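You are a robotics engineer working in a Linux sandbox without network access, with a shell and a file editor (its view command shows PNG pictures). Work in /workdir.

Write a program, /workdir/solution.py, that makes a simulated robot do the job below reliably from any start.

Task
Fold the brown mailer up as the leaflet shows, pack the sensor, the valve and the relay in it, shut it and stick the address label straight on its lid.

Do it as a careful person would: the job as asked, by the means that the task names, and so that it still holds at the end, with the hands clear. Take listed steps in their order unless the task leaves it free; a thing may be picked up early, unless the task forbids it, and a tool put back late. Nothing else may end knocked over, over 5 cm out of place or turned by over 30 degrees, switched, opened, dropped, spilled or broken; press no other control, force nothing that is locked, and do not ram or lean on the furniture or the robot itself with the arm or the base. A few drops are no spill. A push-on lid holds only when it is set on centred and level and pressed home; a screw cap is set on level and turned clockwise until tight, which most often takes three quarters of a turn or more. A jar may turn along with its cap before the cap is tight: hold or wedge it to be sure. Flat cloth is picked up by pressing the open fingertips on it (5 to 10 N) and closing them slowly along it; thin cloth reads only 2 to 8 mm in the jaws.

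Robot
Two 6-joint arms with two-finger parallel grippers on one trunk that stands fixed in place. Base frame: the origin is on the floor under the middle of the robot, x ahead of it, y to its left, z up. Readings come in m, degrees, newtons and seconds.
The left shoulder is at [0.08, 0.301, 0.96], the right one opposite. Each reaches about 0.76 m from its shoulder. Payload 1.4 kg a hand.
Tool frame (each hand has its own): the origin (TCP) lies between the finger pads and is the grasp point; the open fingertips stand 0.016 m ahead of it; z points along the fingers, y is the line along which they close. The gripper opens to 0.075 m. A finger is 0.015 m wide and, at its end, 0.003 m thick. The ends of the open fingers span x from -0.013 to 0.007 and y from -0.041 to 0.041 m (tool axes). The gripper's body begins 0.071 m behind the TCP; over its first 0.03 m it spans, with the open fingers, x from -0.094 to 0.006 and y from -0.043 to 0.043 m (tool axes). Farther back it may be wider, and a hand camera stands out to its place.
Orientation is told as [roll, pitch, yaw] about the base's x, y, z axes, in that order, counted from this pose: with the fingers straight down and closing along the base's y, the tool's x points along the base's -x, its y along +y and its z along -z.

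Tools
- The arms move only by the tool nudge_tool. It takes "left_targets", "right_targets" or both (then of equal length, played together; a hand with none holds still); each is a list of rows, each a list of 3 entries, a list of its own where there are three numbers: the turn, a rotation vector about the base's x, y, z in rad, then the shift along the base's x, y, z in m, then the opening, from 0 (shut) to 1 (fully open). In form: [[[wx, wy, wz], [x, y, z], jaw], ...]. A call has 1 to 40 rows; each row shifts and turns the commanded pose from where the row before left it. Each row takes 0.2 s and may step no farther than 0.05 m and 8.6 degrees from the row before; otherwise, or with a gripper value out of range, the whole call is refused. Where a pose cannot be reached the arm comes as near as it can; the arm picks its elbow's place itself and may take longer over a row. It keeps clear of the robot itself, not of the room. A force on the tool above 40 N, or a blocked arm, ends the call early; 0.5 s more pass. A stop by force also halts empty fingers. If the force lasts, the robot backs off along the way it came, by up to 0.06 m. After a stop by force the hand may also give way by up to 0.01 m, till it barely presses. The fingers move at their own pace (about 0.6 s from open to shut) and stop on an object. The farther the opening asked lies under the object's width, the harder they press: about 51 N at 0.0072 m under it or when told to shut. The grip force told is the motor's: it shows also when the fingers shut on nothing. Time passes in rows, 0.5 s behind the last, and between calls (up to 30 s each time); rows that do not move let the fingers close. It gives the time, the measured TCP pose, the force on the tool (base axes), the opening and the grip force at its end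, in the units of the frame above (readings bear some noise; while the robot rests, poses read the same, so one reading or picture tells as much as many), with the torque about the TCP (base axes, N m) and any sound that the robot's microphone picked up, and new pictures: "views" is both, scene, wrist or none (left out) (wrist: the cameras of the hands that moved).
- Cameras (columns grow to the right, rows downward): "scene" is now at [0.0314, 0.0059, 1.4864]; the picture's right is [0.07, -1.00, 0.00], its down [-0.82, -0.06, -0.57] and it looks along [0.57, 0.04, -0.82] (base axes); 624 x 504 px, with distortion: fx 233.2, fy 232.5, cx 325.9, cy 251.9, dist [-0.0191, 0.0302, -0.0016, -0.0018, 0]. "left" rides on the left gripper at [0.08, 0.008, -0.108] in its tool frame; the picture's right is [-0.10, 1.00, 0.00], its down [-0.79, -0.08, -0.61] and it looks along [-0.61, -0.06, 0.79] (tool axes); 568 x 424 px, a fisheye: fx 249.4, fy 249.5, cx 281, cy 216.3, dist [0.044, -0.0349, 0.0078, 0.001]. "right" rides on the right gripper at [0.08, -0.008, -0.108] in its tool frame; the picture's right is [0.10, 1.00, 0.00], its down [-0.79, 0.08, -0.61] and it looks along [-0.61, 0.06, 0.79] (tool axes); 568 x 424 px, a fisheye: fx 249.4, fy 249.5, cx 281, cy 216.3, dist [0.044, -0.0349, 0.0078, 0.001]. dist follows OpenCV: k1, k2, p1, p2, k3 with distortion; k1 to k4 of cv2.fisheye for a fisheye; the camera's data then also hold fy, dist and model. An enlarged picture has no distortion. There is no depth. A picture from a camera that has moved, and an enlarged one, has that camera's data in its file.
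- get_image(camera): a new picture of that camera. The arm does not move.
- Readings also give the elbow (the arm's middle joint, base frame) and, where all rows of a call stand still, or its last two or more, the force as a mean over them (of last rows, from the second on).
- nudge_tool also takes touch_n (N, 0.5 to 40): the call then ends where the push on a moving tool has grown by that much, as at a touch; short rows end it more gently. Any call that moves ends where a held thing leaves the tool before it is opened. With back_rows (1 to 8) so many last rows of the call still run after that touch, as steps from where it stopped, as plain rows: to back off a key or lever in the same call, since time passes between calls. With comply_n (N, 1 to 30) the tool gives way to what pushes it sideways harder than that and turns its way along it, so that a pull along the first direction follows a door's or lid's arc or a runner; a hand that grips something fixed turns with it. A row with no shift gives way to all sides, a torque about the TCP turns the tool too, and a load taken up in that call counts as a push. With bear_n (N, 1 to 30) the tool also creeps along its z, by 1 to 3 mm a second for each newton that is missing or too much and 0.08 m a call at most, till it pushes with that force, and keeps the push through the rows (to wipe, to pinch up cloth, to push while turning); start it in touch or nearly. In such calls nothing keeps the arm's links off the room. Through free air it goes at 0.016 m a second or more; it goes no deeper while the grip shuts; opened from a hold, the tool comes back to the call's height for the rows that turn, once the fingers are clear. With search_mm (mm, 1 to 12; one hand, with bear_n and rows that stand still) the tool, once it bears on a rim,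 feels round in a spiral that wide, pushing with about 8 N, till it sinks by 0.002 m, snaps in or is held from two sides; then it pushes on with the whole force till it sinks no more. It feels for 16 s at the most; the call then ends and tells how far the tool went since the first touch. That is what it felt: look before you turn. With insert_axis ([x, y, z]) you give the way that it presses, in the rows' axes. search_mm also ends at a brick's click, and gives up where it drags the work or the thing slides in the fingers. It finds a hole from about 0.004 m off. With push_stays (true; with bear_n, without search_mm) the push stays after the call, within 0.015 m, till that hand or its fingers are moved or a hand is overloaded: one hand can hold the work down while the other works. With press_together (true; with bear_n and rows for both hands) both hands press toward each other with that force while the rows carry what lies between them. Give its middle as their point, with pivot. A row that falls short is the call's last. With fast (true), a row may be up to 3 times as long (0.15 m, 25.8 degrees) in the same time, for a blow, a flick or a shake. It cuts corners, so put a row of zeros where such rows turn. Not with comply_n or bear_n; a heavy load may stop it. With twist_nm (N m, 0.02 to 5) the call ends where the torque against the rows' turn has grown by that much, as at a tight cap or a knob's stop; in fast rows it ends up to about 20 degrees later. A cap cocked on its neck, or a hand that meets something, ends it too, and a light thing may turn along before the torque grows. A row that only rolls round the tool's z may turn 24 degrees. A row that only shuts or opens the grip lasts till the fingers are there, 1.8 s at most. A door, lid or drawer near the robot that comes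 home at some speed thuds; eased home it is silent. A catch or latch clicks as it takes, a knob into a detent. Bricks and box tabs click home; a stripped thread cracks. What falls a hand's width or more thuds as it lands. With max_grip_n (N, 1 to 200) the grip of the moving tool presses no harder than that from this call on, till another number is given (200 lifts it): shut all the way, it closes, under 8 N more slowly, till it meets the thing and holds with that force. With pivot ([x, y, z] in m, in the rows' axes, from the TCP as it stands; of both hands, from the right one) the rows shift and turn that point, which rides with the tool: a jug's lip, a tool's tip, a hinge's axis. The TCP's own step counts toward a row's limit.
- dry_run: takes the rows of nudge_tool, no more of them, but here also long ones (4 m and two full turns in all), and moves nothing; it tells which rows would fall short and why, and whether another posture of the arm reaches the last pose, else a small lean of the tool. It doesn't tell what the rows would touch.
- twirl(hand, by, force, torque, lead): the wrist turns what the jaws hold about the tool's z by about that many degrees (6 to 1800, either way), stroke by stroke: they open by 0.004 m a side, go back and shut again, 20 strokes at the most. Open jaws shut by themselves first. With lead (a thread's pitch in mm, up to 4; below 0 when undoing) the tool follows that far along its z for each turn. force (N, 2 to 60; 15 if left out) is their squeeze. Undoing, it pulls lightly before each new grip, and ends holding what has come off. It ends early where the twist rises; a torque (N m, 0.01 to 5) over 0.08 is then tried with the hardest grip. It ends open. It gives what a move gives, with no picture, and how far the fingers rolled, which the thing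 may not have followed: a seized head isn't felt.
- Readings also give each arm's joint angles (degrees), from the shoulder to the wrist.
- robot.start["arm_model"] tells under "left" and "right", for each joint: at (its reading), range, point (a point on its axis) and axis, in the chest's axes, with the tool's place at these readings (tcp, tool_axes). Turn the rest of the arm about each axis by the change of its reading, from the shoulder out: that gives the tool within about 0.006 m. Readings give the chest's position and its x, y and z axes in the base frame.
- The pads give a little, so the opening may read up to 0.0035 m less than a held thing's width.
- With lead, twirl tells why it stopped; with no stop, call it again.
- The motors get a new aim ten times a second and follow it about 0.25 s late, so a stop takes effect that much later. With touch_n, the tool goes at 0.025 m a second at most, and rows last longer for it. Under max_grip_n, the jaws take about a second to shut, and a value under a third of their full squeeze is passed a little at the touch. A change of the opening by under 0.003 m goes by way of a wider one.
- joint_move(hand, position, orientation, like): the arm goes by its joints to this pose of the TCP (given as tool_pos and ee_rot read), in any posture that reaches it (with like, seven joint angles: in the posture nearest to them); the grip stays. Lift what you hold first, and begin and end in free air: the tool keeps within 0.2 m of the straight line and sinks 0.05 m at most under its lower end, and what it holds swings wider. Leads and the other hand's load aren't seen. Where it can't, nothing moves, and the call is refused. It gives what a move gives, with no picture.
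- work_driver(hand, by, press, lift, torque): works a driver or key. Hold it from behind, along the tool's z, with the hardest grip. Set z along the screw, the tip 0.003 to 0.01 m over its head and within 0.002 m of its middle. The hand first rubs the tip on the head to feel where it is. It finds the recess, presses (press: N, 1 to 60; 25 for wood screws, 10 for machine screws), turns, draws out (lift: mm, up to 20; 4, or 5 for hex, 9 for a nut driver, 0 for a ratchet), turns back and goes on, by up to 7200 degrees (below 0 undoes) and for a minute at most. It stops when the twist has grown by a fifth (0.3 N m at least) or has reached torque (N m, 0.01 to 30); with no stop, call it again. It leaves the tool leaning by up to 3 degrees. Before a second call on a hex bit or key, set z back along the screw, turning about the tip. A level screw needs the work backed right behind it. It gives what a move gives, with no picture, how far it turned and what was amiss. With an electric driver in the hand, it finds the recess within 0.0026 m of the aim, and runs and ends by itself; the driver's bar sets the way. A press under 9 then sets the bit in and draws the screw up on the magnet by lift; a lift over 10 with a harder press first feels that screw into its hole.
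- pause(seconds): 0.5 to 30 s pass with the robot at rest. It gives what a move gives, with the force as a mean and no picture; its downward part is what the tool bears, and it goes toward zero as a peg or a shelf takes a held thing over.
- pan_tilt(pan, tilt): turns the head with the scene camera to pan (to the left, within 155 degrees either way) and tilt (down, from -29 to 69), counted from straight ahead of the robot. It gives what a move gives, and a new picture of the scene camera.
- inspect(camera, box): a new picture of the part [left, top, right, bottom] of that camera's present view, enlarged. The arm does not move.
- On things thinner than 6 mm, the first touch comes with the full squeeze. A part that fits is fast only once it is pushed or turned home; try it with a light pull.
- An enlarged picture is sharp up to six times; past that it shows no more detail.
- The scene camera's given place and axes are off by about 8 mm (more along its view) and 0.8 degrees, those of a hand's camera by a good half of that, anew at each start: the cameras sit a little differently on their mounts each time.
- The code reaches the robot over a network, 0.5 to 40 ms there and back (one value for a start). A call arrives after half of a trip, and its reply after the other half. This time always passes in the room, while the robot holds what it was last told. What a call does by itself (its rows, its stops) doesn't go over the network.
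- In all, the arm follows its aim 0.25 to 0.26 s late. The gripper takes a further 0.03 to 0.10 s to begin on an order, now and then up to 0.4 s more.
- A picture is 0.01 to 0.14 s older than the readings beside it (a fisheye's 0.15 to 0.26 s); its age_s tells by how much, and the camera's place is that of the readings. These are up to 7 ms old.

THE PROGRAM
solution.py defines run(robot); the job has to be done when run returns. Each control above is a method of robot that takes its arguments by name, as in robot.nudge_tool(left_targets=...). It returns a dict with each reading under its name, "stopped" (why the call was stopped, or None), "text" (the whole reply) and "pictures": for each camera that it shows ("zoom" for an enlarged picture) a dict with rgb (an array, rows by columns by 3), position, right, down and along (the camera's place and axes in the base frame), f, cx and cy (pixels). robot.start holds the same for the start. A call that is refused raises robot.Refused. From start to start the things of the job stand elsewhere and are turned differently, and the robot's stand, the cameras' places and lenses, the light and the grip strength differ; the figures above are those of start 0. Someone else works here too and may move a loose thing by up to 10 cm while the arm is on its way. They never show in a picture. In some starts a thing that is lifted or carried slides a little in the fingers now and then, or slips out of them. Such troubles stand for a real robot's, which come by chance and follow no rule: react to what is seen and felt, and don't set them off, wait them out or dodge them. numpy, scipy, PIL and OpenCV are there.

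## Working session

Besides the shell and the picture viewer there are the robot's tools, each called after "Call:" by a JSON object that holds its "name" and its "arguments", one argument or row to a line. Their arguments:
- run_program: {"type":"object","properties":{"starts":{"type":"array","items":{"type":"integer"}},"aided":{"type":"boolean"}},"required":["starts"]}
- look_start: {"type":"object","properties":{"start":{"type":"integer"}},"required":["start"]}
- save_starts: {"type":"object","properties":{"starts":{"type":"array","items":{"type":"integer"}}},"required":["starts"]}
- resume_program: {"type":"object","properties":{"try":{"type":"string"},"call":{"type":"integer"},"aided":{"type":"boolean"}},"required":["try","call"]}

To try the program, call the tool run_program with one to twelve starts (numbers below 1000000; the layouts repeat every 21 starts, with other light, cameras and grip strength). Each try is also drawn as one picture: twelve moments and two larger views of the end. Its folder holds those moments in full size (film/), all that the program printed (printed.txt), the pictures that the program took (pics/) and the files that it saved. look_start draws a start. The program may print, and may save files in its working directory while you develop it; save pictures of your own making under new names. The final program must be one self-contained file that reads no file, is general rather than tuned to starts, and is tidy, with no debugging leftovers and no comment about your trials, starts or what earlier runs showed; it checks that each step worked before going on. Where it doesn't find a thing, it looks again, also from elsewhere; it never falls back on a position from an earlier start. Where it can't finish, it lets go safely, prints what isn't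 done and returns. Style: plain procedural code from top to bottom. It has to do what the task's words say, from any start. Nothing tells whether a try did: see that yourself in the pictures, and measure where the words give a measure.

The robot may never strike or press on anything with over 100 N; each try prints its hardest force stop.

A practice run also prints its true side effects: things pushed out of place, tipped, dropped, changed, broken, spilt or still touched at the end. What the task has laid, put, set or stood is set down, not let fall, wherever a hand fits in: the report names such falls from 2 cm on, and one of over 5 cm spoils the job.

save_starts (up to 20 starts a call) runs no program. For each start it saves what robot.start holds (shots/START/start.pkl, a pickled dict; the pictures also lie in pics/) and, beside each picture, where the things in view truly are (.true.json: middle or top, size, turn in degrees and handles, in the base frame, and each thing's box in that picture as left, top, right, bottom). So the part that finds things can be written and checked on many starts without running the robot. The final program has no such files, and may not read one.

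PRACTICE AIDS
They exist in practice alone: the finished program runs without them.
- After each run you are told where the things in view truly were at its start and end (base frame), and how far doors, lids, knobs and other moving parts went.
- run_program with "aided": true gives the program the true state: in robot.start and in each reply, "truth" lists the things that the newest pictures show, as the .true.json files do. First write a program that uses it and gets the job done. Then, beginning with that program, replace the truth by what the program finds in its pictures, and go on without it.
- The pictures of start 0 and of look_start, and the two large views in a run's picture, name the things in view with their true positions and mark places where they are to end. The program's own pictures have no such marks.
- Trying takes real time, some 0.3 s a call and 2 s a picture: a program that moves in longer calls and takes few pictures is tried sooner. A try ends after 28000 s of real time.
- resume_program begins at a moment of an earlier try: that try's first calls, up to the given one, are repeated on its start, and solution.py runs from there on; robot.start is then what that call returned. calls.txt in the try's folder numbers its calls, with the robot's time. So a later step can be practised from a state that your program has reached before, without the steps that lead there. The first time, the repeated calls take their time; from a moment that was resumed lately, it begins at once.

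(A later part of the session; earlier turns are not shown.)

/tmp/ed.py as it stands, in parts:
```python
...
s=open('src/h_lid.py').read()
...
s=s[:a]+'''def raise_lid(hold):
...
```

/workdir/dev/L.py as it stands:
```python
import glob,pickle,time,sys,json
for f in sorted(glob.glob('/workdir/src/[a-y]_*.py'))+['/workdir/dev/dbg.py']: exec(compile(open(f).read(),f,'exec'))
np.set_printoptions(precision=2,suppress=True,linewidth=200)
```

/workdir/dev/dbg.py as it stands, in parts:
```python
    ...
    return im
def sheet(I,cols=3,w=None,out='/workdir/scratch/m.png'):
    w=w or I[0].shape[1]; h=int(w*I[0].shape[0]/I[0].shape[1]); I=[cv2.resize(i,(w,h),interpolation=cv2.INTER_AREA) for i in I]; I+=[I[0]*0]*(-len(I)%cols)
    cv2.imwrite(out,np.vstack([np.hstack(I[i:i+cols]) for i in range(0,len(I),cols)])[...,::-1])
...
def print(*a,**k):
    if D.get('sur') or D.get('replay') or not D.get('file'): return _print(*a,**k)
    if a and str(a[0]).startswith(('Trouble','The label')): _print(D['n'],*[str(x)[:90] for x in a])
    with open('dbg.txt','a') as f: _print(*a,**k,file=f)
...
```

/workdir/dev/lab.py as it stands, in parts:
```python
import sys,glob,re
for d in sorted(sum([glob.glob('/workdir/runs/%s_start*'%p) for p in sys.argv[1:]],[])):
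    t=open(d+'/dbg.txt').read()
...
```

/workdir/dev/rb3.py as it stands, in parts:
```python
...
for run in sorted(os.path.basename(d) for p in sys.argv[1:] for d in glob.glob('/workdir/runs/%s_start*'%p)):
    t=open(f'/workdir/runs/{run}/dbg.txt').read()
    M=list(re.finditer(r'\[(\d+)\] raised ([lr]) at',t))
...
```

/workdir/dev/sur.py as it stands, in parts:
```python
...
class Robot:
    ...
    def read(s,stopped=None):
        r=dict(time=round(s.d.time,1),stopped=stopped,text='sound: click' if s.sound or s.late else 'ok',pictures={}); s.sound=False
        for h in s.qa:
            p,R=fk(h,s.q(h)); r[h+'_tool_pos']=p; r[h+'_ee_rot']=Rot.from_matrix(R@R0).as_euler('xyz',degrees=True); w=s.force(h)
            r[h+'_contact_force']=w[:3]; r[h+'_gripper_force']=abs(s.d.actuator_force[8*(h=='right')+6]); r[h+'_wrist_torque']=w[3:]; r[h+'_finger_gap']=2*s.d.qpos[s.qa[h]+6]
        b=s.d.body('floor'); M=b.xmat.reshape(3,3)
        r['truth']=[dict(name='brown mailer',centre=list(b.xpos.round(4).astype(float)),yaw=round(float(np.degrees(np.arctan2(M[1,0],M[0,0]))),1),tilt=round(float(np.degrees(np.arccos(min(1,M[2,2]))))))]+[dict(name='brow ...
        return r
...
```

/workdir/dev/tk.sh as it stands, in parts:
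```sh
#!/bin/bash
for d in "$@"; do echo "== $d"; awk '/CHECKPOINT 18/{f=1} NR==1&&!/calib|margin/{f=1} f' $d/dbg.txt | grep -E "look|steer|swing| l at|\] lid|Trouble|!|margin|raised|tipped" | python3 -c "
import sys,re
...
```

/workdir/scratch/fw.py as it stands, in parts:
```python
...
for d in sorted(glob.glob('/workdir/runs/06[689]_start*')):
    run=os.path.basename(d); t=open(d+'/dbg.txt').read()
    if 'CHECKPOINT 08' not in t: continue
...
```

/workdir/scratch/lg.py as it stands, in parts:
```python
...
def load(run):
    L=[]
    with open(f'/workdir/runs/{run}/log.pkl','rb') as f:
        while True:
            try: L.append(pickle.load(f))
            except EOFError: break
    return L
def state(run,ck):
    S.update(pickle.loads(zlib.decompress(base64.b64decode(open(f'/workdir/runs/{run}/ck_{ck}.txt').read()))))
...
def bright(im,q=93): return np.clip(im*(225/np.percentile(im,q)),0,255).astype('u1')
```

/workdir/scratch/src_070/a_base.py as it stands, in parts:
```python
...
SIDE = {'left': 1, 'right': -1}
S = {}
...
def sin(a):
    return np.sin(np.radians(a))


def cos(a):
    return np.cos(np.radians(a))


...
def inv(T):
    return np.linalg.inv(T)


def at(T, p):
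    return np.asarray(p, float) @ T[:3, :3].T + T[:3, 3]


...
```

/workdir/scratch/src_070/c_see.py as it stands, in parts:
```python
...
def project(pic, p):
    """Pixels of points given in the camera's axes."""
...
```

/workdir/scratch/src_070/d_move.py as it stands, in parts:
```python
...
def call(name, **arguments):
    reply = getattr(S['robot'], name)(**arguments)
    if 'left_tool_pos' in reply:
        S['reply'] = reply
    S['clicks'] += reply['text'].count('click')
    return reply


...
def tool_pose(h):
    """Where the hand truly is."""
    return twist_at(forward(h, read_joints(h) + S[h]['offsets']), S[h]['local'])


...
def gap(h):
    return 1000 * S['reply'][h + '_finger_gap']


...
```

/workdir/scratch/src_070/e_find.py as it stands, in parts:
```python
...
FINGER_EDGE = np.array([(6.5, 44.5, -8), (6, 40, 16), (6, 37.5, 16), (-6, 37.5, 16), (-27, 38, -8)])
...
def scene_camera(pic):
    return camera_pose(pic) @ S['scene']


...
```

```bash
cd /workdir && cat > dev/tk2.py <<'EOF'
"tk2.py prefix... : true lid/tuck along tuck_in"
import sys,glob,re
for pre in sys.argv[1:]:
  for d in sorted(glob.glob('/workdir/runs/%s_start*'%pre)):
    try: t=open(d+'/dbg.txt').read()
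    except: continue
    cal=re.search(r'calibration \[(.*?)\] \[.*?\] \[array\(\[(.*?)\]',t)
    if 'CHECKPOINT 18' not in t: continue
    t=t[t.index('CHECKPOINT 18'):]
    lid=tuck=None; rows=[]; cur=[]
    for l in t.split('\n'):
        a,_,b=l.partition('|')
        m=re.search(r'\blid=(-?\d+)',b); lid=int(m[1]) if m else lid
        m=re.search(r'tuckflap=(-?\d+)',b); tuck=int(m[1]) if m else tuck
        if 'steer' in a and 'felt' in a: cur.append('%s/%s(%s)'%(lid,tuck,re.search(r'felt (-?\d+)',a)[1])+('' if ' in ' in a else "'"))
        elif cur: rows.append(cur); cur=[]
    for r in rows: print(d.split('/')[-1].replace('start',''),' '.join(r[:9]), '|', re.sub(r'\s+',' ',cal[2]) if cal else '', '| q5,6', cal[1].split()[-2:] if cal else '')
EOF
python3 dev/tk2.py 066 068 069 070
```

```text
069_23 38/68(30) 43/86(35) 48/99(39) 51/109(40) 50/118(35) 46/118(37)' 48/118(40)' 51/117(43)' 54/117(46)' | -6.6, 1.7, 9.7 | q5,6 ['0.9', '0.5']
069_27 37/73(34) 41/89(37) 43/104(36) 46/112(38) 48/118(40) 49/115(46)' 54/116(51)' 59/117(57)' 65/117(63)' |  2.5, -4.6, -3.9 | q5,6 ['1.7', '2.']
069_29 40/67(35) 44/83(37) 48/94(39) 50/104(40) 57/109(40) 64/104(49)' 73/102(60)' 83/102(70)' |  6.5, 5.6, -5.8 | q5,6 ['-0.4', '0.8']
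069_32 38/67(32) 43/84(34) 46/97(38) 48/108(39) 53/113(43) 54/112(48)' 58/115(54)' 63/115(59)' 68/115(64)' | -2.8, -1.8, 0.4 | q5,6 ['0.6', '-2.4']
069_33 42/66(31) 49/77(37) 54/93(41) 58/101(43) 65/105(47) 78/103(61)' 88/113(69)' | 3.1, 0.8, 3.1 | q5,6 ['-0.5', '-0.3']
069_39 40/70(35) 44/84(38) 47/96(39) 49/104(41) 52/112(42) 59/109(51)' 67/108(60)' 75/107(68)' | -0.5, -2.2, 7.5 | q5,6 ['0.1', '0.4']
069_42 39/67(34) 44/81(37) 47/98(38) 48/106(38) 52/109(42) 60/107(50)' 70/104(61)' 76/108(66)' 80/108(66)' | -5.8, 0.3, 4.1 | q5,6 ['2.3', '-1.']
069_5 37/69(33) 41/88(35) 45/103(36) 47/109(37) 52/113(41) 55/109(48)' 61/110(55)' 68/110(62)' 75/110(68)' |  1.9, 4.3, -6.1 | q5,6 ['-1.6', '-0.8']
069_55 38/70(34) 42/87(37) 44/100(37) 46/108(39) 48/113(41) 56/108(51)' 64/108(60)' 70/109(68)' |  6.3, 0.2, -1.  | q5,6 ['-0.4', '1.1']
070_26 37/69(33) 42/86(36) 46/99(38) 48/108(37) 52/111(40) 57/107(48)' 65/106(56)' 73/103(65)' 78/108(68)' | -0.8, -2.7, 0.1 | q5,6 ['-1.7', '-1.2']
070_34 40/71(35) 44/87(38) 48/99(40) 50/107(40) 56/113(39) 58/108(47)' 66/107(55)' 75/105(65)' 80/110(68)' |  6.6, 3. , -0.7 | q5,6 ['-0.7', '1.9']
070_44 37/71(34) 41/88(35) 42/100(35) 44/108(37) 47/114(41) 54/111(49)' 62/110(58)' 72/108(68)' |  3.5, -2.1, 0.6 | q5,6 ['0.7', '-0.1']
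070_45 40/62(28) 48/67(32) 55/77(39) 61/88(43) 69/90(49) 82/74(65)' 83/72(66)' 83/72(66)' 83/72(66)' | -5.1, 6.1, 5.8 | q5,6 ['0.6', '4.1']
070_45 48/60(28) 59/60(28) 65/60(33) 70/58(36) 72/58(41) 75/57(38)' 78/57(42)' 88/56(60)' 91/38(54)' | -5.1, 6.1, 5.8 | q5,6 ['0.6', '4.1']
070_48 38/72(36) 41/89(36) 43/101(37) 45/111(37) 48/115(39) 55/112(48)' 63/110(57)' 73/109(67)' 77/115(67)' |  4. , 0.2, -6.8 | q5,6 ['1.9', '1.']
070_52 40/71(34) 45/86(38) 49/100(39) 52/108(41) 57/114(40) 64/107(50)' 73/105(60)' 82/105(68)' | -0.8, -6.8, 1.9 | q5,6 ['0.9', '1.']
070_54 42/66(33) 47/81(36) 51/94(40) 54/102(42) 62/107(43) 69/104(52)' 79/101(63)' 85/108(68)' | 1.7, 3.6, 4.2 | q5,6 ['-0.3', '-0.3']
070_56 41/74(35) 46/86(38) 49/99(40) 52/109(42) 58/113(41) 59/110(47)' 64/110(55)' 72/112(62)' 78/111(69)' | -0.5, -1.3, 3.2 | q5,6 ['-1.1', '-2.5']
070_58 40/66(34) 45/83(37) 48/100(40) 50/109(39) 55/113(43) 60/110(50)' 68/109(60)' 75/110(67)' | -0.3, -0.9, 3.9 | q5,6 ['-1.3', '-1.6']
070_60 39/66(33) 45/81(35) 48/91(38) 50/101(39) 54/106(43) 59/106(51)' 66/106(59)' 72/107(66)' 73/113(65)' | 3.5, 0.7, 5.8 | q5,6 ['0.1', '-0.']
070_63 41/64(34) 46/80(36) 50/94(39) 52/104(41) 55/110(43) 58/111(51)' 64/119(57)' 68/119(61)' 71/119(65)' | -7.4, -3.5, 6.7 | q5,6 ['2.1', '-1.']
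070_67 41/65(32) 46/80(34) 50/92(38) 53/100(40) 57/106(43) 65/103(53)' 73/102(62)' 80/104(68)' | -6. , -2.7, 12.1 | q5,6 ['1.3', '0.4']
```

```bash
cd /workdir && cat scratch/lg.py | head -40; cat dev/hands.py; python3 dev/hands.py 070_start45 18 427 440; python3 dev/hands.py 070_start45 18 501 512;  python3 dev/hands.py 070_start58 18 394 407
```

```text
exec(open('/workdir/dev/L.py').read())
def load(run):
    L=[]
    with open(f'/workdir/runs/{run}/log.pkl','rb') as f:
        while True:
            try: L.append(pickle.load(f))
            except EOFError: break
    return L
def state(run,ck):
    S.update(pickle.loads(zlib.decompress(base64.b64decode(open(f'/workdir/runs/{run}/ck_{ck}.txt').read()))))
def pics(run):
    out=[]
    for n,r in load(run):
        for k,p in r.get('pictures',{}).items():
            p=dict(p); p['rgb']=cv2.imdecode(p['rgb'],1); p['truth']={t['name']:t for t in r.get('truth') or []}; p['key']=k; out.append(p)
    return out
def bright(im,q=93): return np.clip(im*(225/np.percentile(im,q)),0,255).astype('u1')
exec(open('/workdir/scratch/lg.py').read())
import sys
run,ck,a,b=sys.argv[1],sys.argv[2],int(sys.argv[3]),int(sys.argv[4])
L=load(run); state(run,ck)
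print(S['box'][:2,3], S['left']['offsets'], S['right']['offsets'])
for i in range(a,b+1):
    n,r=L[i-1]
    if n!='nudge_tool': continue
    S['reply']=r
    t={x['name']:x for x in r.get('truth') or []}
    print(i,*[(at(inv(S['box'])@forward(h,read_joints(h)+S[h]['offsets']),TIP).round().tolist(), (S['box'][:3,:3].T@r[h+'_contact_force']).round().tolist(), read_joints(h).round().astype(int).tolist()) for h in SIDE], [round(v['now']) for k,v in t.items() if k.endswith('front wall')], (r['stopped'] or '')[:30])
[392.45 -22.27] [-0.13 -0.05  0.31  0.24  0.58  4.1 ] [-0.59 -0.53  0.91 -0.1  -1.19 -1.67]
428 ([16.0, 9.0, 186.0], [0.0, -2.0, 1.0], [26, 51, 58, 67, 22, -46]) ([89.0, -27.0, 65.0], [0.0, -1.0, 18.0], [15, 20, 133, -2, 58, 21]) [91] 
429 ([26.0, 9.0, 162.0], [-1.0, 0.0, 1.0], [27, 51, 64, 56, 22, -41]) ([89.0, -27.0, 65.0], [2.0, -0.0, 18.0], [15, 20, 133, -2, 58, 21]) [91] 
430 ([29.0, 11.0, 162.0], [-0.0, 4.0, -1.0], [27, 51, 65, 54, 22, -39]) ([89.0, -27.0, 65.0], [1.0, 0.0, 19.0], [15, 20, 133, -2, 58, 21]) [91] 
431 ([31.0, 11.0, 164.0], [-1.0, -1.0, -2.0], [27, 51, 65, 54, 22, -39]) ([89.0, -27.0, 65.0], [1.0, -1.0, 19.0], [15, 20, 133, -2, 58, 21]) [91] 
432 ([31.0, 14.0, 167.0], [0.0, 2.0, -2.0], [27, 51, 64, 54, 22, -39]) ([89.0, -27.0, 65.0], [2.0, 1.0, 19.0], [15, 20, 133, -2, 58, 21]) [91] 
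433 ([30.0, -5.0, 144.0], [1.0, 3.0, 1.0], [30, 33, 97, 19, 32, -40]) ([89.0, -28.0, 65.0], [-0.0, 1.0, 18.0], [15, 20, 133, -1, 58, 21]) [91] 
434 ([29.0, -9.0, 137.0], [0.0, 1.0, 1.0], [32, 27, 108, 5, 38, -42]) ([89.0, -30.0, 64.0], [1.0, 2.0, 18.0], [15, 20, 133, -1, 58, 21]) [91] 
435 ([28.0, -14.0, 129.0], [-1.0, -1.0, 2.0], [34, 25, 116, -4, 42, -44]) ([89.0, -30.0, 64.0], [2.0, 2.0, 19.0], [15, 20, 133, -1, 58, 21]) [91] 
436 ([28.0, -15.0, 122.0], [-1.0, -1.0, 2.0], [35, 24, 119, -10, 44, -46]) ([89.0, -31.0, 63.0], [2.0, 2.0, 20.0], [15, 20, 134, -1, 58, 21]) [91] 
437 ([28.0, -17.0, 115.0], [0.0, -2.0, 4.0], [36, 23, 123, -14, 47, -47]) ([89.0, -31.0, 63.0], [1.0, 2.0, 19.0], [15, 20, 134, -2, 58, 21]) [91] 
438 ([29.0, -30.0, 94.0], [-4.0, -5.0, 6.0], [39, 24, 134, -33, 53, -53]) ([89.0, -30.0, 64.0], [3.0, 3.0, 20.0], [15, 20, 133, -1, 58, 21]) [91] 
439 ([45.0, -40.0, 92.0], [-3.0, -8.0, 7.0], [44, 31, 142, -61, 57, -60]) ([89.0, -31.0, 63.0], [3.0, 3.0, 19.0], [15, 20, 134, -2, 58, 21]) [91] 
440 ([45.0, -40.0, 92.0], [-3.0, -8.0, 7.0], [44, 31, 143, -62, 58, -60]) ([89.0, -31.0, 63.0], [3.0, 3.0, 18.0], [15, 20, 134, -2, 58, 21]) [91] 
[392.45 -22.27] [-0.13 -0.05  0.31  0.24  0.58  4.1 ] [-0.59 -0.53  0.91 -0.1  -1.19 -1.67]
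502 ([10.0, 12.0, 188.0], [-0.0, 0.0, 2.0], [25, 53, 55, 71, 22, -49]) ([88.0, -37.0, 65.0], [-0.0, 0.0, 18.0], [16, 17, 137, -5, 60, 24]) [91] 
503 ([18.0, 9.0, 165.0], [0.0, 4.0, -1.0], [26, 53, 61, 63, 22, -45]) ([88.0, -37.0, 65.0], [0.0, 1.0, 17.0], [16, 17, 137, -5, 60, 24]) [91] 
504 ([23.0, 11.0, 163.0], [-0.0, 4.0, -1.0], [26, 53, 62, 60, 22, -43]) ([88.0, -37.0, 65.0], [-0.0, 2.0, 17.0], [16, 17, 137, -5, 60, 24]) [91] 
505 ([24.0, 12.0, 164.0], [0.0, -1.0, -1.0], [26, 53, 61, 60, 21, -43]) ([88.0, -37.0, 65.0], [-0.0, -1.0, 18.0], [16, 17, 137, -5, 60, 24]) [91] 
506 ([25.0, 12.0, 166.0], [0.0, 1.0, -1.0], [26, 52, 61, 59, 21, -43]) ([88.0, -37.0, 65.0], [1.0, 0.0, 18.0], [16, 17, 137, -5, 60, 24]) [91] 
507 ([23.0, -6.0, 142.0], [1.0, 4.0, 1.0], [30, 33, 97, 20, 32, -42]) ([88.0, -38.0, 65.0], [-0.0, 1.0, 17.0], [16, 17, 137, -5, 60, 24]) [91] 
508 ([23.0, -6.0, 135.0], [1.0, 2.0, 1.0], [31, 27, 109, 5, 38, -44]) ([88.0, -40.0, 64.0], [-0.0, 1.0, 18.0], [16, 17, 138, -5, 60, 24]) [91] 
509 ([22.0, -10.0, 131.0], [-0.0, 2.0, 1.0], [33, 23, 117, -4, 42, -46]) ([88.0, -40.0, 64.0], [-0.0, 1.0, 17.0], [16, 18, 138, -6, 59, 24]) [91] 
510 ([21.0, -11.0, 128.0], [1.0, -0.0, 2.0], [34, 22, 121, -11, 45, -47]) ([87.0, -41.0, 64.0], [-1.0, 3.0, 16.0], [16, 18, 138, -6, 59, 24]) [91] 
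511 ([22.0, -16.0, 125.0], [-1.0, 1.0, 2.0], [35, 21, 126, -17, 48, -49]) ([87.0, -41.0, 64.0], [0.0, 4.0, 17.0], [16, 18, 138, -6, 59, 24]) [91] 
512 ([19.0, -8.0, 119.0], [1.0, 1.0, 2.0], [37, 21, 130, -26, 53, -52]) ([87.0, -40.0, 64.0], [1.0, 3.0, 17.0], [16, 18, 138, -6, 59, 24]) [91] 
[398.12   6.61] [-1.18 -0.41  0.54  0.05 -1.31 -1.57] [-0.67 -0.49  1.38 -1.39 -2.57  1.18]
395 ([18.0, 3.0, 187.0], [1.0, 3.0, 1.0], [24, 46, 67, 65, 26, -49]) ([90.0, -30.0, 64.0], [1.0, -1.0, 20.0], [20, 21, 131, -3, 63, 24]) [91] 
396 ([26.0, 0.0, 163.0], [-1.0, 2.0, 1.0], [25, 46, 72, 57, 26, -45]) ([90.0, -30.0, 64.0], [1.0, -1.0, 21.0], [20, 21, 131, -3, 63, 24]) [91] 
397 ([29.0, 5.0, 158.0], [-1.0, -3.0, 0.0], [26, 47, 71, 56, 26, -45]) ([90.0, -30.0, 64.0], [1.0, -1.0, 21.0], [20, 21, 131, -3, 63, 24]) [91] 
398 ([31.0, 5.0, 160.0], [-1.0, -1.0, -1.0], [26, 47, 71, 56, 25, -45]) ([90.0, -30.0, 64.0], [1.0, -0.0, 20.0], [20, 21, 131, -3, 63, 24]) [91] 
399 ([29.0, 1.0, 162.0], [0.0, -0.0, -1.0], [26, 47, 71, 58, 25, -45]) ([90.0, -30.0, 64.0], [3.0, -1.0, 20.0], [20, 21, 131, -3, 63, 24]) [91] 
400 ([28.0, -11.0, 141.0], [0.0, 2.0, 1.0], [27, 34, 96, 29, 31, -43]) ([90.0, -31.0, 64.0], [2.0, 1.0, 19.0], [20, 21, 132, -3, 62, 24]) [91] 
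401 ([28.0, -13.0, 132.0], [0.0, 1.0, 2.0], [29, 28, 107, 13, 36, -44]) ([90.0, -33.0, 63.0], [3.0, 2.0, 21.0], [20, 21, 132, -3, 62, 24]) [91] 
402 ([27.0, -12.0, 125.0], [1.0, -1.0, 2.0], [30, 25, 114, 4, 39, -46]) ([90.0, -34.0, 63.0], [3.0, 1.0, 21.0], [20, 21, 132, -3, 62, 24]) [91] 
403 ([27.0, -11.0, 124.0], [-1.0, -0.0, 2.0], [31, 23, 119, -4, 42, -47]) ([90.0, -34.0, 63.0], [2.0, 2.0, 20.0], [20, 21, 132, -3, 62, 24]) [91] 
404 ([27.0, -12.0, 120.0], [-2.0, -1.0, 3.0], [32, 22, 123, -10, 45, -48]) ([90.0, -34.0, 63.0], [4.0, 4.0, 21.0], [20, 21, 132, -3, 62, 24]) [91] 
405 ([28.0, -19.0, 110.0], [-1.0, -1.0, 1.0], [34, 21, 131, -22, 49, -50]) ([90.0, -33.0, 64.0], [4.0, 1.0, 20.0], [20, 21, 132, -3, 62, 24]) [91] 
406 ([28.0, -25.0, 97.0], [-1.0, -2.0, 3.0], [36, 22, 138, -35, 53, -52]) ([90.0, -34.0, 63.0], [3.0, 2.0, 21.0], [20, 21, 132, -3, 62, 24]) [91] 
407 ([28.0, -28.0, 85.0], [-0.0, -2.0, 3.0], [38, 27, 144, -53, 57, -57]) ([90.0, -34.0, 63.0], [4.0, 3.0, 20.0], [20, 21, 132, -3, 62, 24]) [91] 
```

```bash
cd /workdir && cat > scratch/fo.py <<'EOF'
exec(open('/workdir/scratch/lg.py').read())
import sys
out=[]
for run,calls in (('070_start45',(445,447,449)),('070_start58',None),('070_start44',None)):
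    L=load(run); state(run,'18')
    if calls is None:
        t=open(f'/workdir/runs/{run}/dbg.txt').read(); n=int(re.search(r'\[(\d+)\] swing',t)[1]); calls=(n,n+2,n+4)
    for c in calls:
        n,r=L[c-1]
        p=dict(r['pictures']['zoom']); im=bright(cv2.imdecode(p['rgb'],1))[...,::-1].copy()
        for k in range(c-1,0,-1):
            if 'left_tool_pos' in L[k-1][1]: S['reply']=L[k-1][1]; break
        sc=640/im.shape[1]; im=cv2.resize(im,None,fx=sc,fy=sc)
        for h in SIDE:
            S[h]['local']=np.zeros(6)
            e=FINGER_EDGE+[0,(gap(h)-75)/2,0]
            for s in (1,-1):
                px=project(p,at(inv(scene_camera(p))@tool_pose(h),e*[1,s,1]))*sc
                cv2.polylines(im,[(px*8).astype(np.int32)],False,(0,0,255),1,cv2.LINE_AA,3)
        cv2.putText(im,run+' %d'%c,(5,20),0,0.6,(0,0,255),2); out.append(cv2.resize(im,(640,512))[100:470])
cv2.imwrite('/workdir/scratch/m.png',np.vstack([np.hstack(out[i:i+3]) for i in (0,3,6)]))
EOF
python3 scratch/fo.py
```

```text
(no output)
```

View /workdir/scratch/m.png

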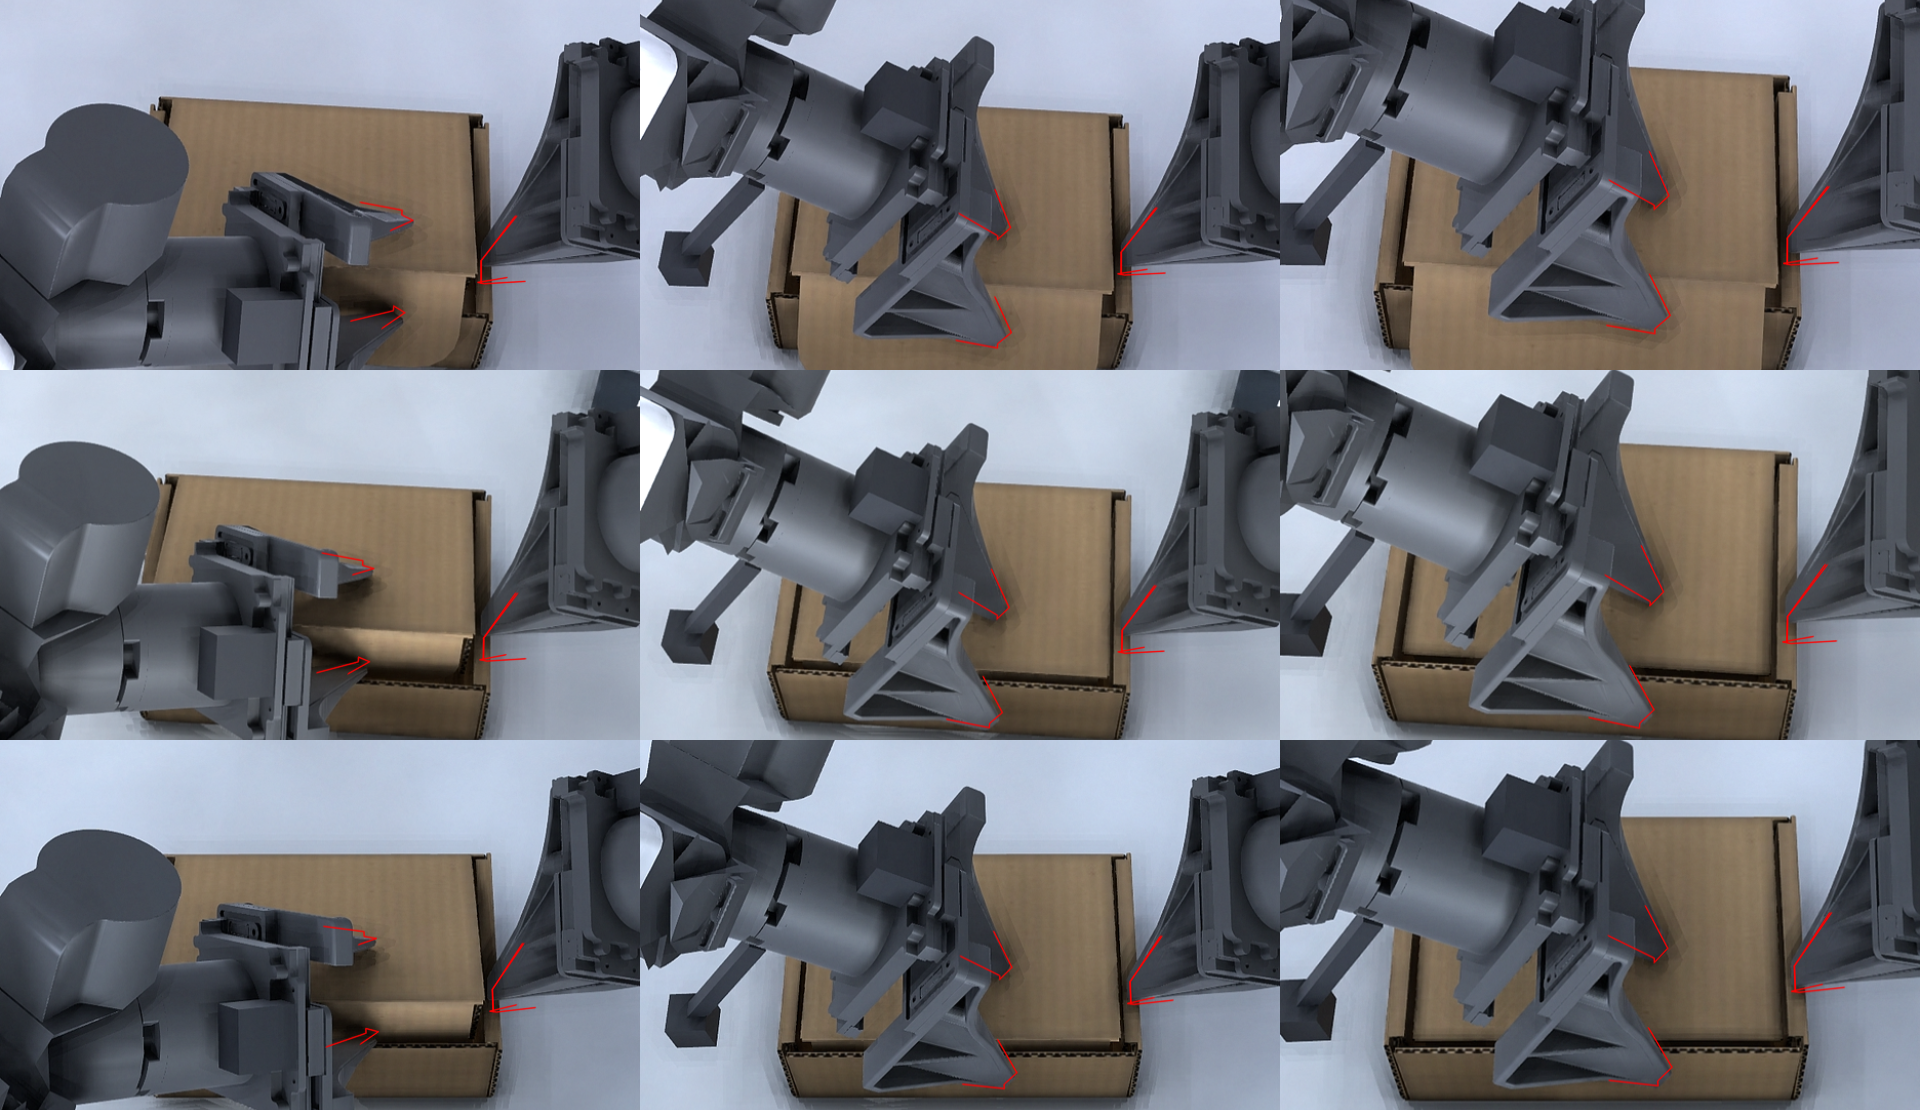

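```bash
cd /workdir && cat > scratch/tm.py <<'EOF'
import numpy as np
from scipy.optimize import brentq
s=lambda a:np.sin(np.radians(a)); c=lambda a:np.cos(np.radians(a))
def tip(l,t,d): return np.array([-115*s(l)-d*s(l+t),115*c(l)+d*c(l+t)])
def ik(p,d):
    r=np.hypot(*p); ct=(r*r-115**2-d*d)/(230*d)
    if abs(ct)>1: return None
    t=np.degrees(np.arccos(ct)); return np.degrees(np.arctan2(-p[0],p[1])-np.arctan2(d*s(t),115+d*c(t))),t
def sim(path,D,off,mu,tr=45,lr=20,kl=4.2,kt=3.6,show=False,start=None):
    P=[tip(lr+2,50+6,D)+[0,6]]+[tip(l,t,D) for l,t in path]
    lm=(lr+3+7)/0.56; tm=(tr+7)/0.56; l,t,d=lr,tr,None; out=[]
    def ratio(l,t,d):
        Ml=kl*(l+3-(0.56*max(lm,l+3)-7))-10*s(l)+4; N=max(kt*(t-(0.56*max(tm,t)-7))/d,1e-3)
        return (N*(d+115*c(t))-Ml)/(115*s(t))/N
    for a,b in zip(P,P[1:]):
        for u in np.linspace(0,1,25)[1:]:
            p=a+u*(b-a)+off
            if d is None:
                q=p-tip(l,t,0); al=np.array([-s(l+t),c(l+t)]); n=np.array([-c(l+t),-s(l+t)])
                if q@n<0: continue
                d=q@al
            for _ in range(600):
                r=ik(p,d) if 2<d<60 else None
                if r is None: return out+[None]*(len(path)-len(out))
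                f=ratio(*r,d)
                if abs(f)<mu or (f<0 and r[1]<tr+1): break
                d+=-0.15 if f>0 else 0.15
            l,t=r; lm=max(lm,l+3); tm=max(tm,t)
        out.append((round(l+3),round(t),round(d)) if d else None)
    return out
if __name__=='__main__':
    old=[(36,74),(40,88),(42,100),(43,109),(44,116)]
    for mu in (0.3,0.4,0.5):
        for off in ((0,0),(5,3),(8,4),(-5,-3)): print(mu,off,sim(old,40,np.array(off),mu))
EOF
python3 scratch/tm.py
```

```text
0.3 (0, 0) [(46, 56, 27), (57, 54, 13), None, None, None]
0.3 (5, 3) [(45, 54, 23), (57, 50, 8), None, None, None]
0.3 (8, 4) [(45, 53, 20), (56, 48, 5), None, None, None]
0.3 (-5, -3) [(47, 58, 31), (54, 68, 24), (56, 88, 24), (57, 103, 24), (55, 112, 30)]
0.4 (0, 0) [(45, 60, 29), (49, 81, 29), (51, 97, 29), (52, 110, 29), (52, 118, 31)]
0.4 (5, 3) [(45, 57, 24), (51, 76, 18), (54, 104, 18), (51, 117, 26), (46, 122, 37)]
0.4 (8, 4) [(45, 56, 21), (56, 49, 5), None, None, None]
0.4 (-5, -3) [(46, 61, 33), (49, 78, 33), (51, 93, 33), (52, 103, 33), (53, 112, 33)]
0.5 (0, 0) [(44, 64, 31), (47, 82, 31), (49, 98, 31), (51, 109, 31), (52, 118, 31)]
0.5 (5, 3) [(43, 63, 27), (46, 85, 27), (49, 103, 27), (50, 116, 27), (49, 124, 32)]
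0.5 (8, 4) [(43, 63, 24), (46, 88, 24), (49, 108, 24), (50, 122, 26), (46, 126, 35)]
0.5 (-5, -3) [(45, 64, 35), (48, 80, 35), (50, 94, 35), (51, 104, 35), (52, 112, 35)]
```

```bash
cd /workdir && cat > scratch/tm2.py <<'EOF'
exec(open('/workdir/scratch/tm.py').read().split("if __name__")[0])
offs=[np.array(o) for o in ((0,0),(4,0),(8,0),(0,4),(5,4),(8,4),(-4,0),(-7,0),(0,-4),(-5,-4),(5,-4),(-5,4))]
def grade(path,D):
    row=[]
    for mu in (0.25,0.3,0.35,0.4,0.5,0.7):
        ok=0; T=[]
        for tr,lr in ((43,18),(47,22)):
          for o in offs:
            r=sim(path,D,o,mu,tr,lr)
            if r[-1] is None: continue
            clear=all(x is None or tip(x[0]-3,x[1],60)[1]>1 or tip(x[0]-3,x[1],60)[0]>-116 for x in r)
            ok+=clear and r[-1][1]>=106; T.append(r[-1][1])
        row.append('%2d(%s-%s)'%(ok,min(T or [0]),max(T or [0])))
    return ' '.join(row)
for D in (40,46,50):
  for name,path in dict(old=[(36,74),(40,88),(42,100),(43,109),(44,118)],
                      a=[(42,62),(47,76),(47,92),(45,106),(44,118)],
                      b=[(44,58),(52,72),(52,90),(48,105),(45,118)],
                      c=[(46,58),(56,72),(54,90),(49,105),(45,118)],
                      d=[(40,56),(50,66),(51,86),(48,104),(45,118)]).items(): print(D,name,grade(path,D))
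EOF
time python3 scratch/tm2.py
```

```text
40 old  0(0-0)  4(109-114) 11(109-120) 17(109-125) 24(109-128) 24(109-133)
40 a  8(109-121) 19(109-125) 24(109-126) 24(109-126) 24(109-128) 24(109-133)
40 b 17(109-125) 22(109-125) 24(109-126) 24(109-126) 24(109-128) 24(109-133)
40 c 19(109-125) 22(109-125) 23(109-126) 23(109-127) 23(109-128) 24(109-133)
40 d 14(109-125) 22(109-125) 24(109-126) 24(109-126) 24(109-128) 24(109-133)
46 old  2(110-114)  8(110-120) 17(110-125) 24(110-127) 24(110-128) 24(110-133)
46 a 14(110-125) 22(110-125) 24(110-126) 24(110-127) 24(110-128) 24(110-132)
46 b 21(110-125) 24(110-126) 24(110-126) 24(110-127) 24(110-128) 24(110-132)
46 c 23(110-125) 24(110-126) 24(110-126) 24(110-127) 24(110-129) 24(110-132)
46 d 19(110-125) 24(110-125) 24(110-126) 24(110-126) 24(110-128) 24(110-132)
50 old  4(114-119) 11(110-124) 19(110-126) 21(110-127) 21(110-128) 21(110-132)
50 a 14(114-125) 20(114-126) 20(114-126) 20(114-127) 20(114-128) 20(114-131)
50 b 20(114-125) 20(114-126) 20(114-126) 20(114-127) 20(114-128) 20(114-130)
50 c 20(114-125) 20(114-126) 20(114-126) 20(114-127) 20(114-128) 20(114-130)
50 d 16(114-124) 20(114-126) 20(114-126) 20(114-126) 20(114-128) 20(114-130)
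real	0m7.481s
user	0m7.590s
sys	0m0.044s
```

```bash
cd /workdir && cat > dev/pr.py <<'EOF'
import sys,glob,re
for pre in sys.argv[1:]:
  for d in sorted(glob.glob('/workdir/runs/%s_start*'%pre)):
    try: t=open(d+'/dbg.txt').read()
    except: continue
    if 'CHECKPOINT 18' not in t: continue
    t=t[t.index('CHECKPOINT 18'):]; st={}; out=[]
    for l in t.split('\n'):
        a,_,b=l.partition('|')
        for k,v in re.findall(r'\b(lid|back|tuckflap)=(-?\d+)',b): st[k]=int(v)
        m=re.search(r'pressed l at (\[.*?\])',a)
        if m: out.append(re.sub(r'\s+',' ',m[1]))
        m=re.search(r'\] lid ([\d.]+) ([\d.]+) ',a)
        if m and out: out.append('seen %.1f true %s+%s;'%(float(m[1]),st.get('lid'),st.get('back')))
    print(d.split('/')[-1].replace('start',''),*out)
EOF
python3 dev/pr.py 068 069 070; cat src/i_label.py
```

```text
068_0 [ 27.1 -18.6 66.4] seen 87.3 true 96+87; seen 87.2 true 97+86;
068_23 [ 33.4 40.4 131.1] seen 70.6 true 27+84; seen 21.4 true 27+84;
068_24 [ 24.3 -19.4 63. ] seen 88.4 true 96+86; seen 87.9 true 97+85;
068_29 [ 35.3 34.8 132.7]
068_32 [ 34.1 33.7 133.4] seen 15.0 true 20+84; seen 15.7 true 20+84; [ 23.6 -17. 62. ] seen 88.1 true 97+85; seen 90.0 true 98+84;
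068_33 [ 44.5 36.1 140.6]
068_35 [26.4 -9.4 70.9] seen 49.0 true 53+86; seen 48.9 true 53+86; seen 4.5 true -27+84; seen 6.9 true 6+84; seen 8.1 true 6+84; [23.7 -8.8 82.6] seen 45.6 true 47+84;
068_37 [ 25.4 -20. 65.2] seen 87.9 true 98+84; seen 87.8 true 98+84;
068_39 [ 25. -10.2 70.3] seen 49.6 true 52+88; seen 49.9 true 52+88; seen 14.6 true 16+88; [ 11.1 35.4 129.1]
068_5 [ 34.8 39. 135. ] seen 12.6 true 19+84; seen 13.1 true 19+84;
069_23 [ 23.1 -16.5 63.6] seen 87.4 true 98+84; seen 87.7 true 98+84;
069_27 [ 25.3 -17.7 61.2] seen 87.4 true 96+86; seen 87.3 true 97+86;
069_29 [ 23.7 -18.4 60.5] seen 88.1 true 98+84; seen 88.2 true 98+84;
069_32 [ 22.9 -19.6 63. ] seen 87.5 true 95+88; seen 87.4 true 95+87;
069_33 [ 22.9 -19.1 64.4] seen 81.4 true 98+84; seen 87.6 true 98+84; [ 24.7 -17.3 63.8] seen 86.9 true 98+84; seen 87.3 true 98+84;
069_39 [ 24.5 -20.5 62.8] seen 87.6 true 94+88; seen 87.4 true 95+87;
069_42 [ 23.9 -24.6 63.3] seen 87.1 true 98+84; seen 87.3 true 98+84;
069_5 [ 21.9 -20.3 61.7] seen 88.0 true 98+85; seen 88.0 true 98+85; seen 87.9 true 98+85;
069_55 [ 24.1 -17. 62.1] seen 90.2 true 93+89; seen 89.9 true 94+88;
070_26 [ 22.8 -18.7 61.7] seen 88.2 true 98+84; seen 87.9 true 98+84;
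070_34 [ 26. -16.5 61.9] seen 88.2 true 98+84; seen 88.0 true 98+84;
070_44 [ 24.5 -15.2 63.6] seen 88.2 true 92+90; seen 88.5 true 93+90;
070_45 [ 25.4 -11.2 70.3] seen 49.5 true 56+84; seen 49.3 true 56+84; seen 19.5 true 24+84; seen 50.3 true 54+86;
070_48 [ 26.8 -15.2 63.1] seen 89.3 true 96+87; seen 89.1 true 96+86;
070_52 [ 28.5 -18. 64. ] seen 86.7 true 98+84; seen 89.8 true 98+84;
070_54 [ 25.5 -20.8 63.3] seen 87.1 true 98+84; seen 87.0 true 98+84;
070_56 [ 25.4 -16.6 63.3] seen 86.3 true 98+84; seen 88.0 true 98+84;
070_58 [ 25.4 -21. 64.1] seen 87.3 true 96+86; seen 87.4 true 98+84;
070_60 [ 23.8 -25.9 64. ] seen 88.6 true 94+88; seen 89.3 true 94+88;
070_63 [ 25.1 -17.7 64.5] seen 86.8 true 98+84; seen 87.9 true 98+84;
070_67 [29.2 -9.1 72. ] seen 84.9 true 90+85; seen 84.9 true 90+85; [ 21.5 -21.3 62.2] seen 86.5 true 97+85; seen 86.7 true 97+85;
# ---------------------------------------------------------------- the label
# Its own axes: the origin is its middle, x runs from its free end toward the feeder, z up.

FEEDER = 75.0  # its height
PINCH = 15  # how much of the label goes between the fingers
DROOP = 11  # how far its other end then hangs down


def best_places(score, count):
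    """The highest peaks of a stack of score maps, as (score, map, row, column)."""
    top, peaks = score.max(0), []
    for _ in range(count):
        i, j = np.unravel_index(top.argmax(), top.shape)
        peaks.append((top[i, j], score[:, i, j].argmax(), i, j))
        cv2.circle(top, (int(j), int(i)), 15, -9, -1)
    return peaks


def label_guesses(pic):
    """Places where a pale oblong lies on a dark block."""
    grey = from_above(pic, scene_camera(pic), pic['rgb'].astype(np.float32).mean(2), FEEDER)
    grey = np.clip(grey / np.median(grey[60:160, 130:330]), 0.5, 0.9)
    x, y = np.mgrid[-105:106:3, -105:106:3]
    yaws, score = range(-60, 61, 6), []
    for yaw in yaws:
        u, v = x * cos(yaw) + y * sin(yaw), abs(y * cos(yaw) - x * sin(yaw))
        pale, dark = (abs(u) < 43) & (v < 28), (u > -10) & (u < 75) & (v < 54) & ((u > 49) | (v > 34))
        score.append(cv2.filter2D(grey, -1, pale / pale.sum() - dark / dark.sum()))
    guesses = [flat_pose(100 + 3 * i, -700 + 3 * j, yaws[k], TABLE + FEEDER) for s, k, i, j in best_places(np.array(score), 12) if s > 0.2]
    return [guess for guess in guesses if on_table(guess[:3, 3], 0)][:2]


def fit_label(pic, camera, guess, least, loose=0.1):
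    """The pose of a label, where at least that share of its pale rim shows, or None; it lies loose mm off its plane."""
    t = np.linspace(-0.9, 0.9, 20)[:, None]
    sides = ((45 * X, 30 * Y), (-45 * X, 30 * Y), (30 * Y, 45 * X), (-30 * Y, 45 * X))
    rim, out = np.vstack([a + t * b for a, b in sides]), np.vstack([unit(a) + 0 * t for a, _ in sides])
    eye = (inv(guess) @ camera)[:3, 3]
    normal = out + Z * np.sum(out * (rim - eye), 1, keepdims=True) / eye[2]
    J = np.c_[normal, np.radians(np.cross(rim, normal))]
    grey = np.log(pic['rgb'].astype(np.float32).mean(2) + 10)
    v, spread = np.zeros(6), np.array([20, 20, loose, loose / 4, loose / 4, 20])
    for reach in (14, 9, 5, 3, 2, 2):
        steps = np.arange(-reach - 1, reach + 1.1, 0.25)
        line = sample(grey, project(pic, at(inv(camera) @ guess @ twist(v), rim[:, None] + steps[:, None] * out[:, None])))
        fall = (line[:, :-8] - line[:, 8:]).clip(0) * (line[:, :-8] > np.percentile(line, 75) - 0.3)
        fall *= np.minimum.accumulate(line[:, ::-1] < line.max(1, keepdims=True) - 0.1, 1)[:, ::-1][:, 8:] + 0.5
        steps = steps[4:-4]
        weight = (fall - 0.6 * fall.max(1, keepdims=True)).clip(0) * (abs(steps - steps[fall.argmax(1), None]) < 2)
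        offset, good = weight @ steps / (weight.sum(1) + 1e-9), fall.max(1) > 0.18
        step = np.zeros(6)
        for width in reach * np.array([1, 0.5, 0.33, 0.33]):
            trust = good / (1 + ((offset - J @ step) / width) ** 2) / (4 * width) ** 2
            step = np.linalg.solve(J.T @ (J * trust[:, None]) + np.diag(spread ** -2), J.T @ (trust * offset) - v / spread ** 2)
        v = v + step
    fitting = good & (abs(offset - J @ step) < 1.2)
    debug('label', (guess @ twist(v))[:3, 3], round(heading(guess @ twist(v)), 1), v, fitting.sum())
    return guess @ twist(v) if fitting.mean() > least else None


def find_label():
    travel(right=[aside('right')])
    for pan, tilt in ((0, 58), (-25, 55), (-40, 48)):
        S['view'] = prepare(dict(call('pan_tilt', pan=pan, tilt=tilt)['pictures']['scene']))
        for guess in label_guesses(S['view']):
            pic = enlarged(guess[:3, 3], 130)
            label = fit_label(pic, scene_camera(pic), guess, 0.55)
            if label is not None:
                return label
    raise Failed('the label is not to be seen')


def by_label(label, grasp, pitch, **more):
    """The way of the right hand that pinches the label's free end, which is bent up by the pitch."""
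    slant, sign = grasp
    return aim([0, 0, 0], [cos(slant), sin(slant), 0], sign * Z, frame=label @ shift(PINCH - 45, 0, 0) @ turn(Y, pitch), **more)


def on_the_lid():
    """The pose that the label is to have, as the leaflet shows it."""
    return S['box'] @ flat_pose(18, 65 * cos(fold('back')) - 1, 90, 68)


def best_pitch(label, grasp, liked, shifts):
    """How good a pinch is for the right arm, also when it is shifted, and its best pitch."""
    def merit(pitch):
        poses = [by_label(label @ shift(p), grasp, pitch)['pose'] for p in shifts]
        x, y, z = at(inv(S['box']) @ poses[0], HAND).T
        blocked = np.any((abs(x) < 110) & (abs(y) < 85) & (z < 85) & (np.linalg.norm(HAND, axis=1) > 50))
        return 5 * min(8, *[leeway('right', pose, 165) for pose in poses]) - 100 * blocked - abs(pitch - liked) / 2

    return max((merit(pitch), pitch) for pitch in range(24, 55, 3))


def plan_pinch(label):
    """The grasp with which the label can be both taken and laid, and the pitch at either end."""
    plans = []
    for grasp in ((slant, sign) for sign in (1, -1) for slant in range(-25, 26, 5)):
        first = best_pitch(label, grasp, 24, ((0, 0, 0), (-40, 0, 75), (14, 0, 90)))
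        last = best_pitch(on_the_lid(), grasp, 39, ((0, 0, 12), (-30, 0, 14), (20, 0, 70)))
        plans.append((first[0] + last[0] - abs(grasp[0]) / 2, grasp, first[1], last[1]))
    debug('pinch', max(plans))
    return max(plans)[1:]


def take_label():
    """Pinches the label's free end and peels it off the feeder."""
    label = find_label()
    grasp, pitch, later = plan_pinch(label)
    over = by_label(label @ shift(-40, 0, 75), grasp, pitch, jaw=48)
    travel(right=[parked('right'), over])
    seen = fit_label(picture('right'), hand_camera('right'), label, 0.45, 5)
    if seen is None:
        require(np.linalg.norm((find_label() - label)[:2, 3]) < 6, 'the label has moved')
        travel(right=[parked('right'), over])
    else:
        label = flat_pose(*seen[:2, 3], heading(seen), seen[2, 3])
    w = by_label(label, grasp, pitch)
    approach('right', [backed(w, 45), backed(w, 25)])
    for short in (0, 6, 12):
        w = by_label(label @ shift(-short, 0, 0), grasp, pitch, jaw=48)
        move(step=8, right=[w])
        settle('right', close=2, tries=2)
        move(rest=2, right=[{**w, 'jaw': 0}])
        rep('right')
        if gap('right') < 1.3:
            break
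        move(rest=2, right=[w])
    else:
        raise Failed('the fingers shut on the feeder')
    x, y, _ = at(inv(label) @ tool_pose('right'), TIP)
    move(step=6, right=[by_label(label @ shift(x, 0, z), grasp, pitch) for x, z in ((2, 15), (7, 32), (14, 50), (14, 90))])
    travel(right=[{**over, 'jaw': 0}])
    seen = fit_label(picture('right'), hand_camera('right'), label, 0.6, 5)
    require(seen is None or np.linalg.norm((seen - label)[:2, 3]) > 15, 'the label has stayed on the feeder')
    S['pinch'] = grasp, later, x + 45, y


def lay_label():
    """Sets the label's far edge on the lid, and lays the label down from there."""
    grasp, pitch, depth, across = S['pinch']
    free = 90 - depth
    look(moved=8, needed=False)
    lid = on_the_lid()

    def held(height, above=0):
        along = depth - PINCH + free - np.sqrt(free ** 2 - height ** 2)
        return by_label(lid @ shift(along, across, height + above), grasp, pitch)

    hanging = pitch + np.degrees(DROOP / free)
    touch = free * sin(hanging)
    travel(right=[held(touch, 45)])
    travel(left=[aim([-150, 60, 190], 0.8 * X - 0.1 * Y - Z, Y, jaw=OPEN)])
    approach('right', [shifted(held(touch, 34), [10, -8, 0]), held(touch, 14)])
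    rep('right')
    if look('left', 3, needed=False) > 0.4:
        label = on_the_lid() @ shift(0, 0, 14) @ turn(Y, hanging, 45 * X)
        seen = fit_label(S['picture'], hand_camera('left'), label, 0.3, 4)
        debug('in hand', None if seen is None else S['box'][:3, :3].T @ (at(seen, 45 * X) - at(label, 45 * X)), (on_the_lid() - lid)[:3, 3], label_truth())
        if seen is not None:
            lid = lid @ shift(np.clip((at(label, 45 * X) - at(seen, 45 * X)) @ lid[:3, 0], -12, 12) * X)
            move(step=4, right=[held(touch, 14)])
    S['left']['local'] = np.zeros(6)
    last = held(12)
    move(step=4, right=[held(touch, 4)] + [held(height) for height in np.linspace(touch, 12, 5)])
    S['pinch'] = None
    rep('right'); peek('laid', c=(0, 0, 68), half=130)
    hold = aim([24, 2, 0], [0, -sin(40), -cos(40)], X, [6, 0, 16], -8 * Z, on_the_lid(), jaw=0)
    travel(left=[shifted(idle(hold, 70), -40 * X, jaw=0), idle(hold, 15)])
    move(step=6, left=[idle(hold), hold])
    move(step=4, right=[{**last, 'jaw': 10}] * 2 + [shifted(last, -12 * Y)])
    move(step=5, right=[shifted(last, [0, -30, 2]), shifted(last, [10, -35, 50])])
    lift(30, left=0)


def label_on_lid():
    pic = enlarged(on_the_lid()[:3, 3], 130)
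    return fit_label(pic, scene_camera(pic), on_the_lid(), 0.5)


def press_label():
    """Presses the label on with both fingertips, from its middle outward, and measures how it lies."""
    def tips(x, jaw, up=0, force=0):
        return aim([x, 0, 1 + up], 0.35 * X - Z, Y, force=-force * Z, frame=on_the_lid(), jaw=jaw)

    hold = on_rim('left')
    travel(left=[idle(hold, 30), idle(hold, 10)])
    move(step=8, left=[idle(hold), hold])
    travel(right=[tips(0, 20, 60), tips(0, 20, 10)])
    settle('right', close=1.5)
    spots = [(x, jaw) for jaw in (20, 50) for x in (0, 13, 26, 38, -13, -26, -38)]
    move(step=15, right=[tips(*spot, *dab) for spot in spots for dab in ((8, 0), (0, 0), (0, 7), (0, 0), (8, 0))])
    lift(left=0, right=50)
    see_lid()
    label = label_on_lid()
    peek('end', c=(0, 0, 68), half=130); debug(label_truth())
    require(label is not None, 'the label is not to be seen on the lid')
    off = inv(on_the_lid()) @ label
    print('The label lies %.0f mm and %.1f degrees off its place.' % (np.linalg.norm(off[:2, 3]), abs(heading(off))))
    require(lid_angle() > SHUT, 'the lid has opened')
```

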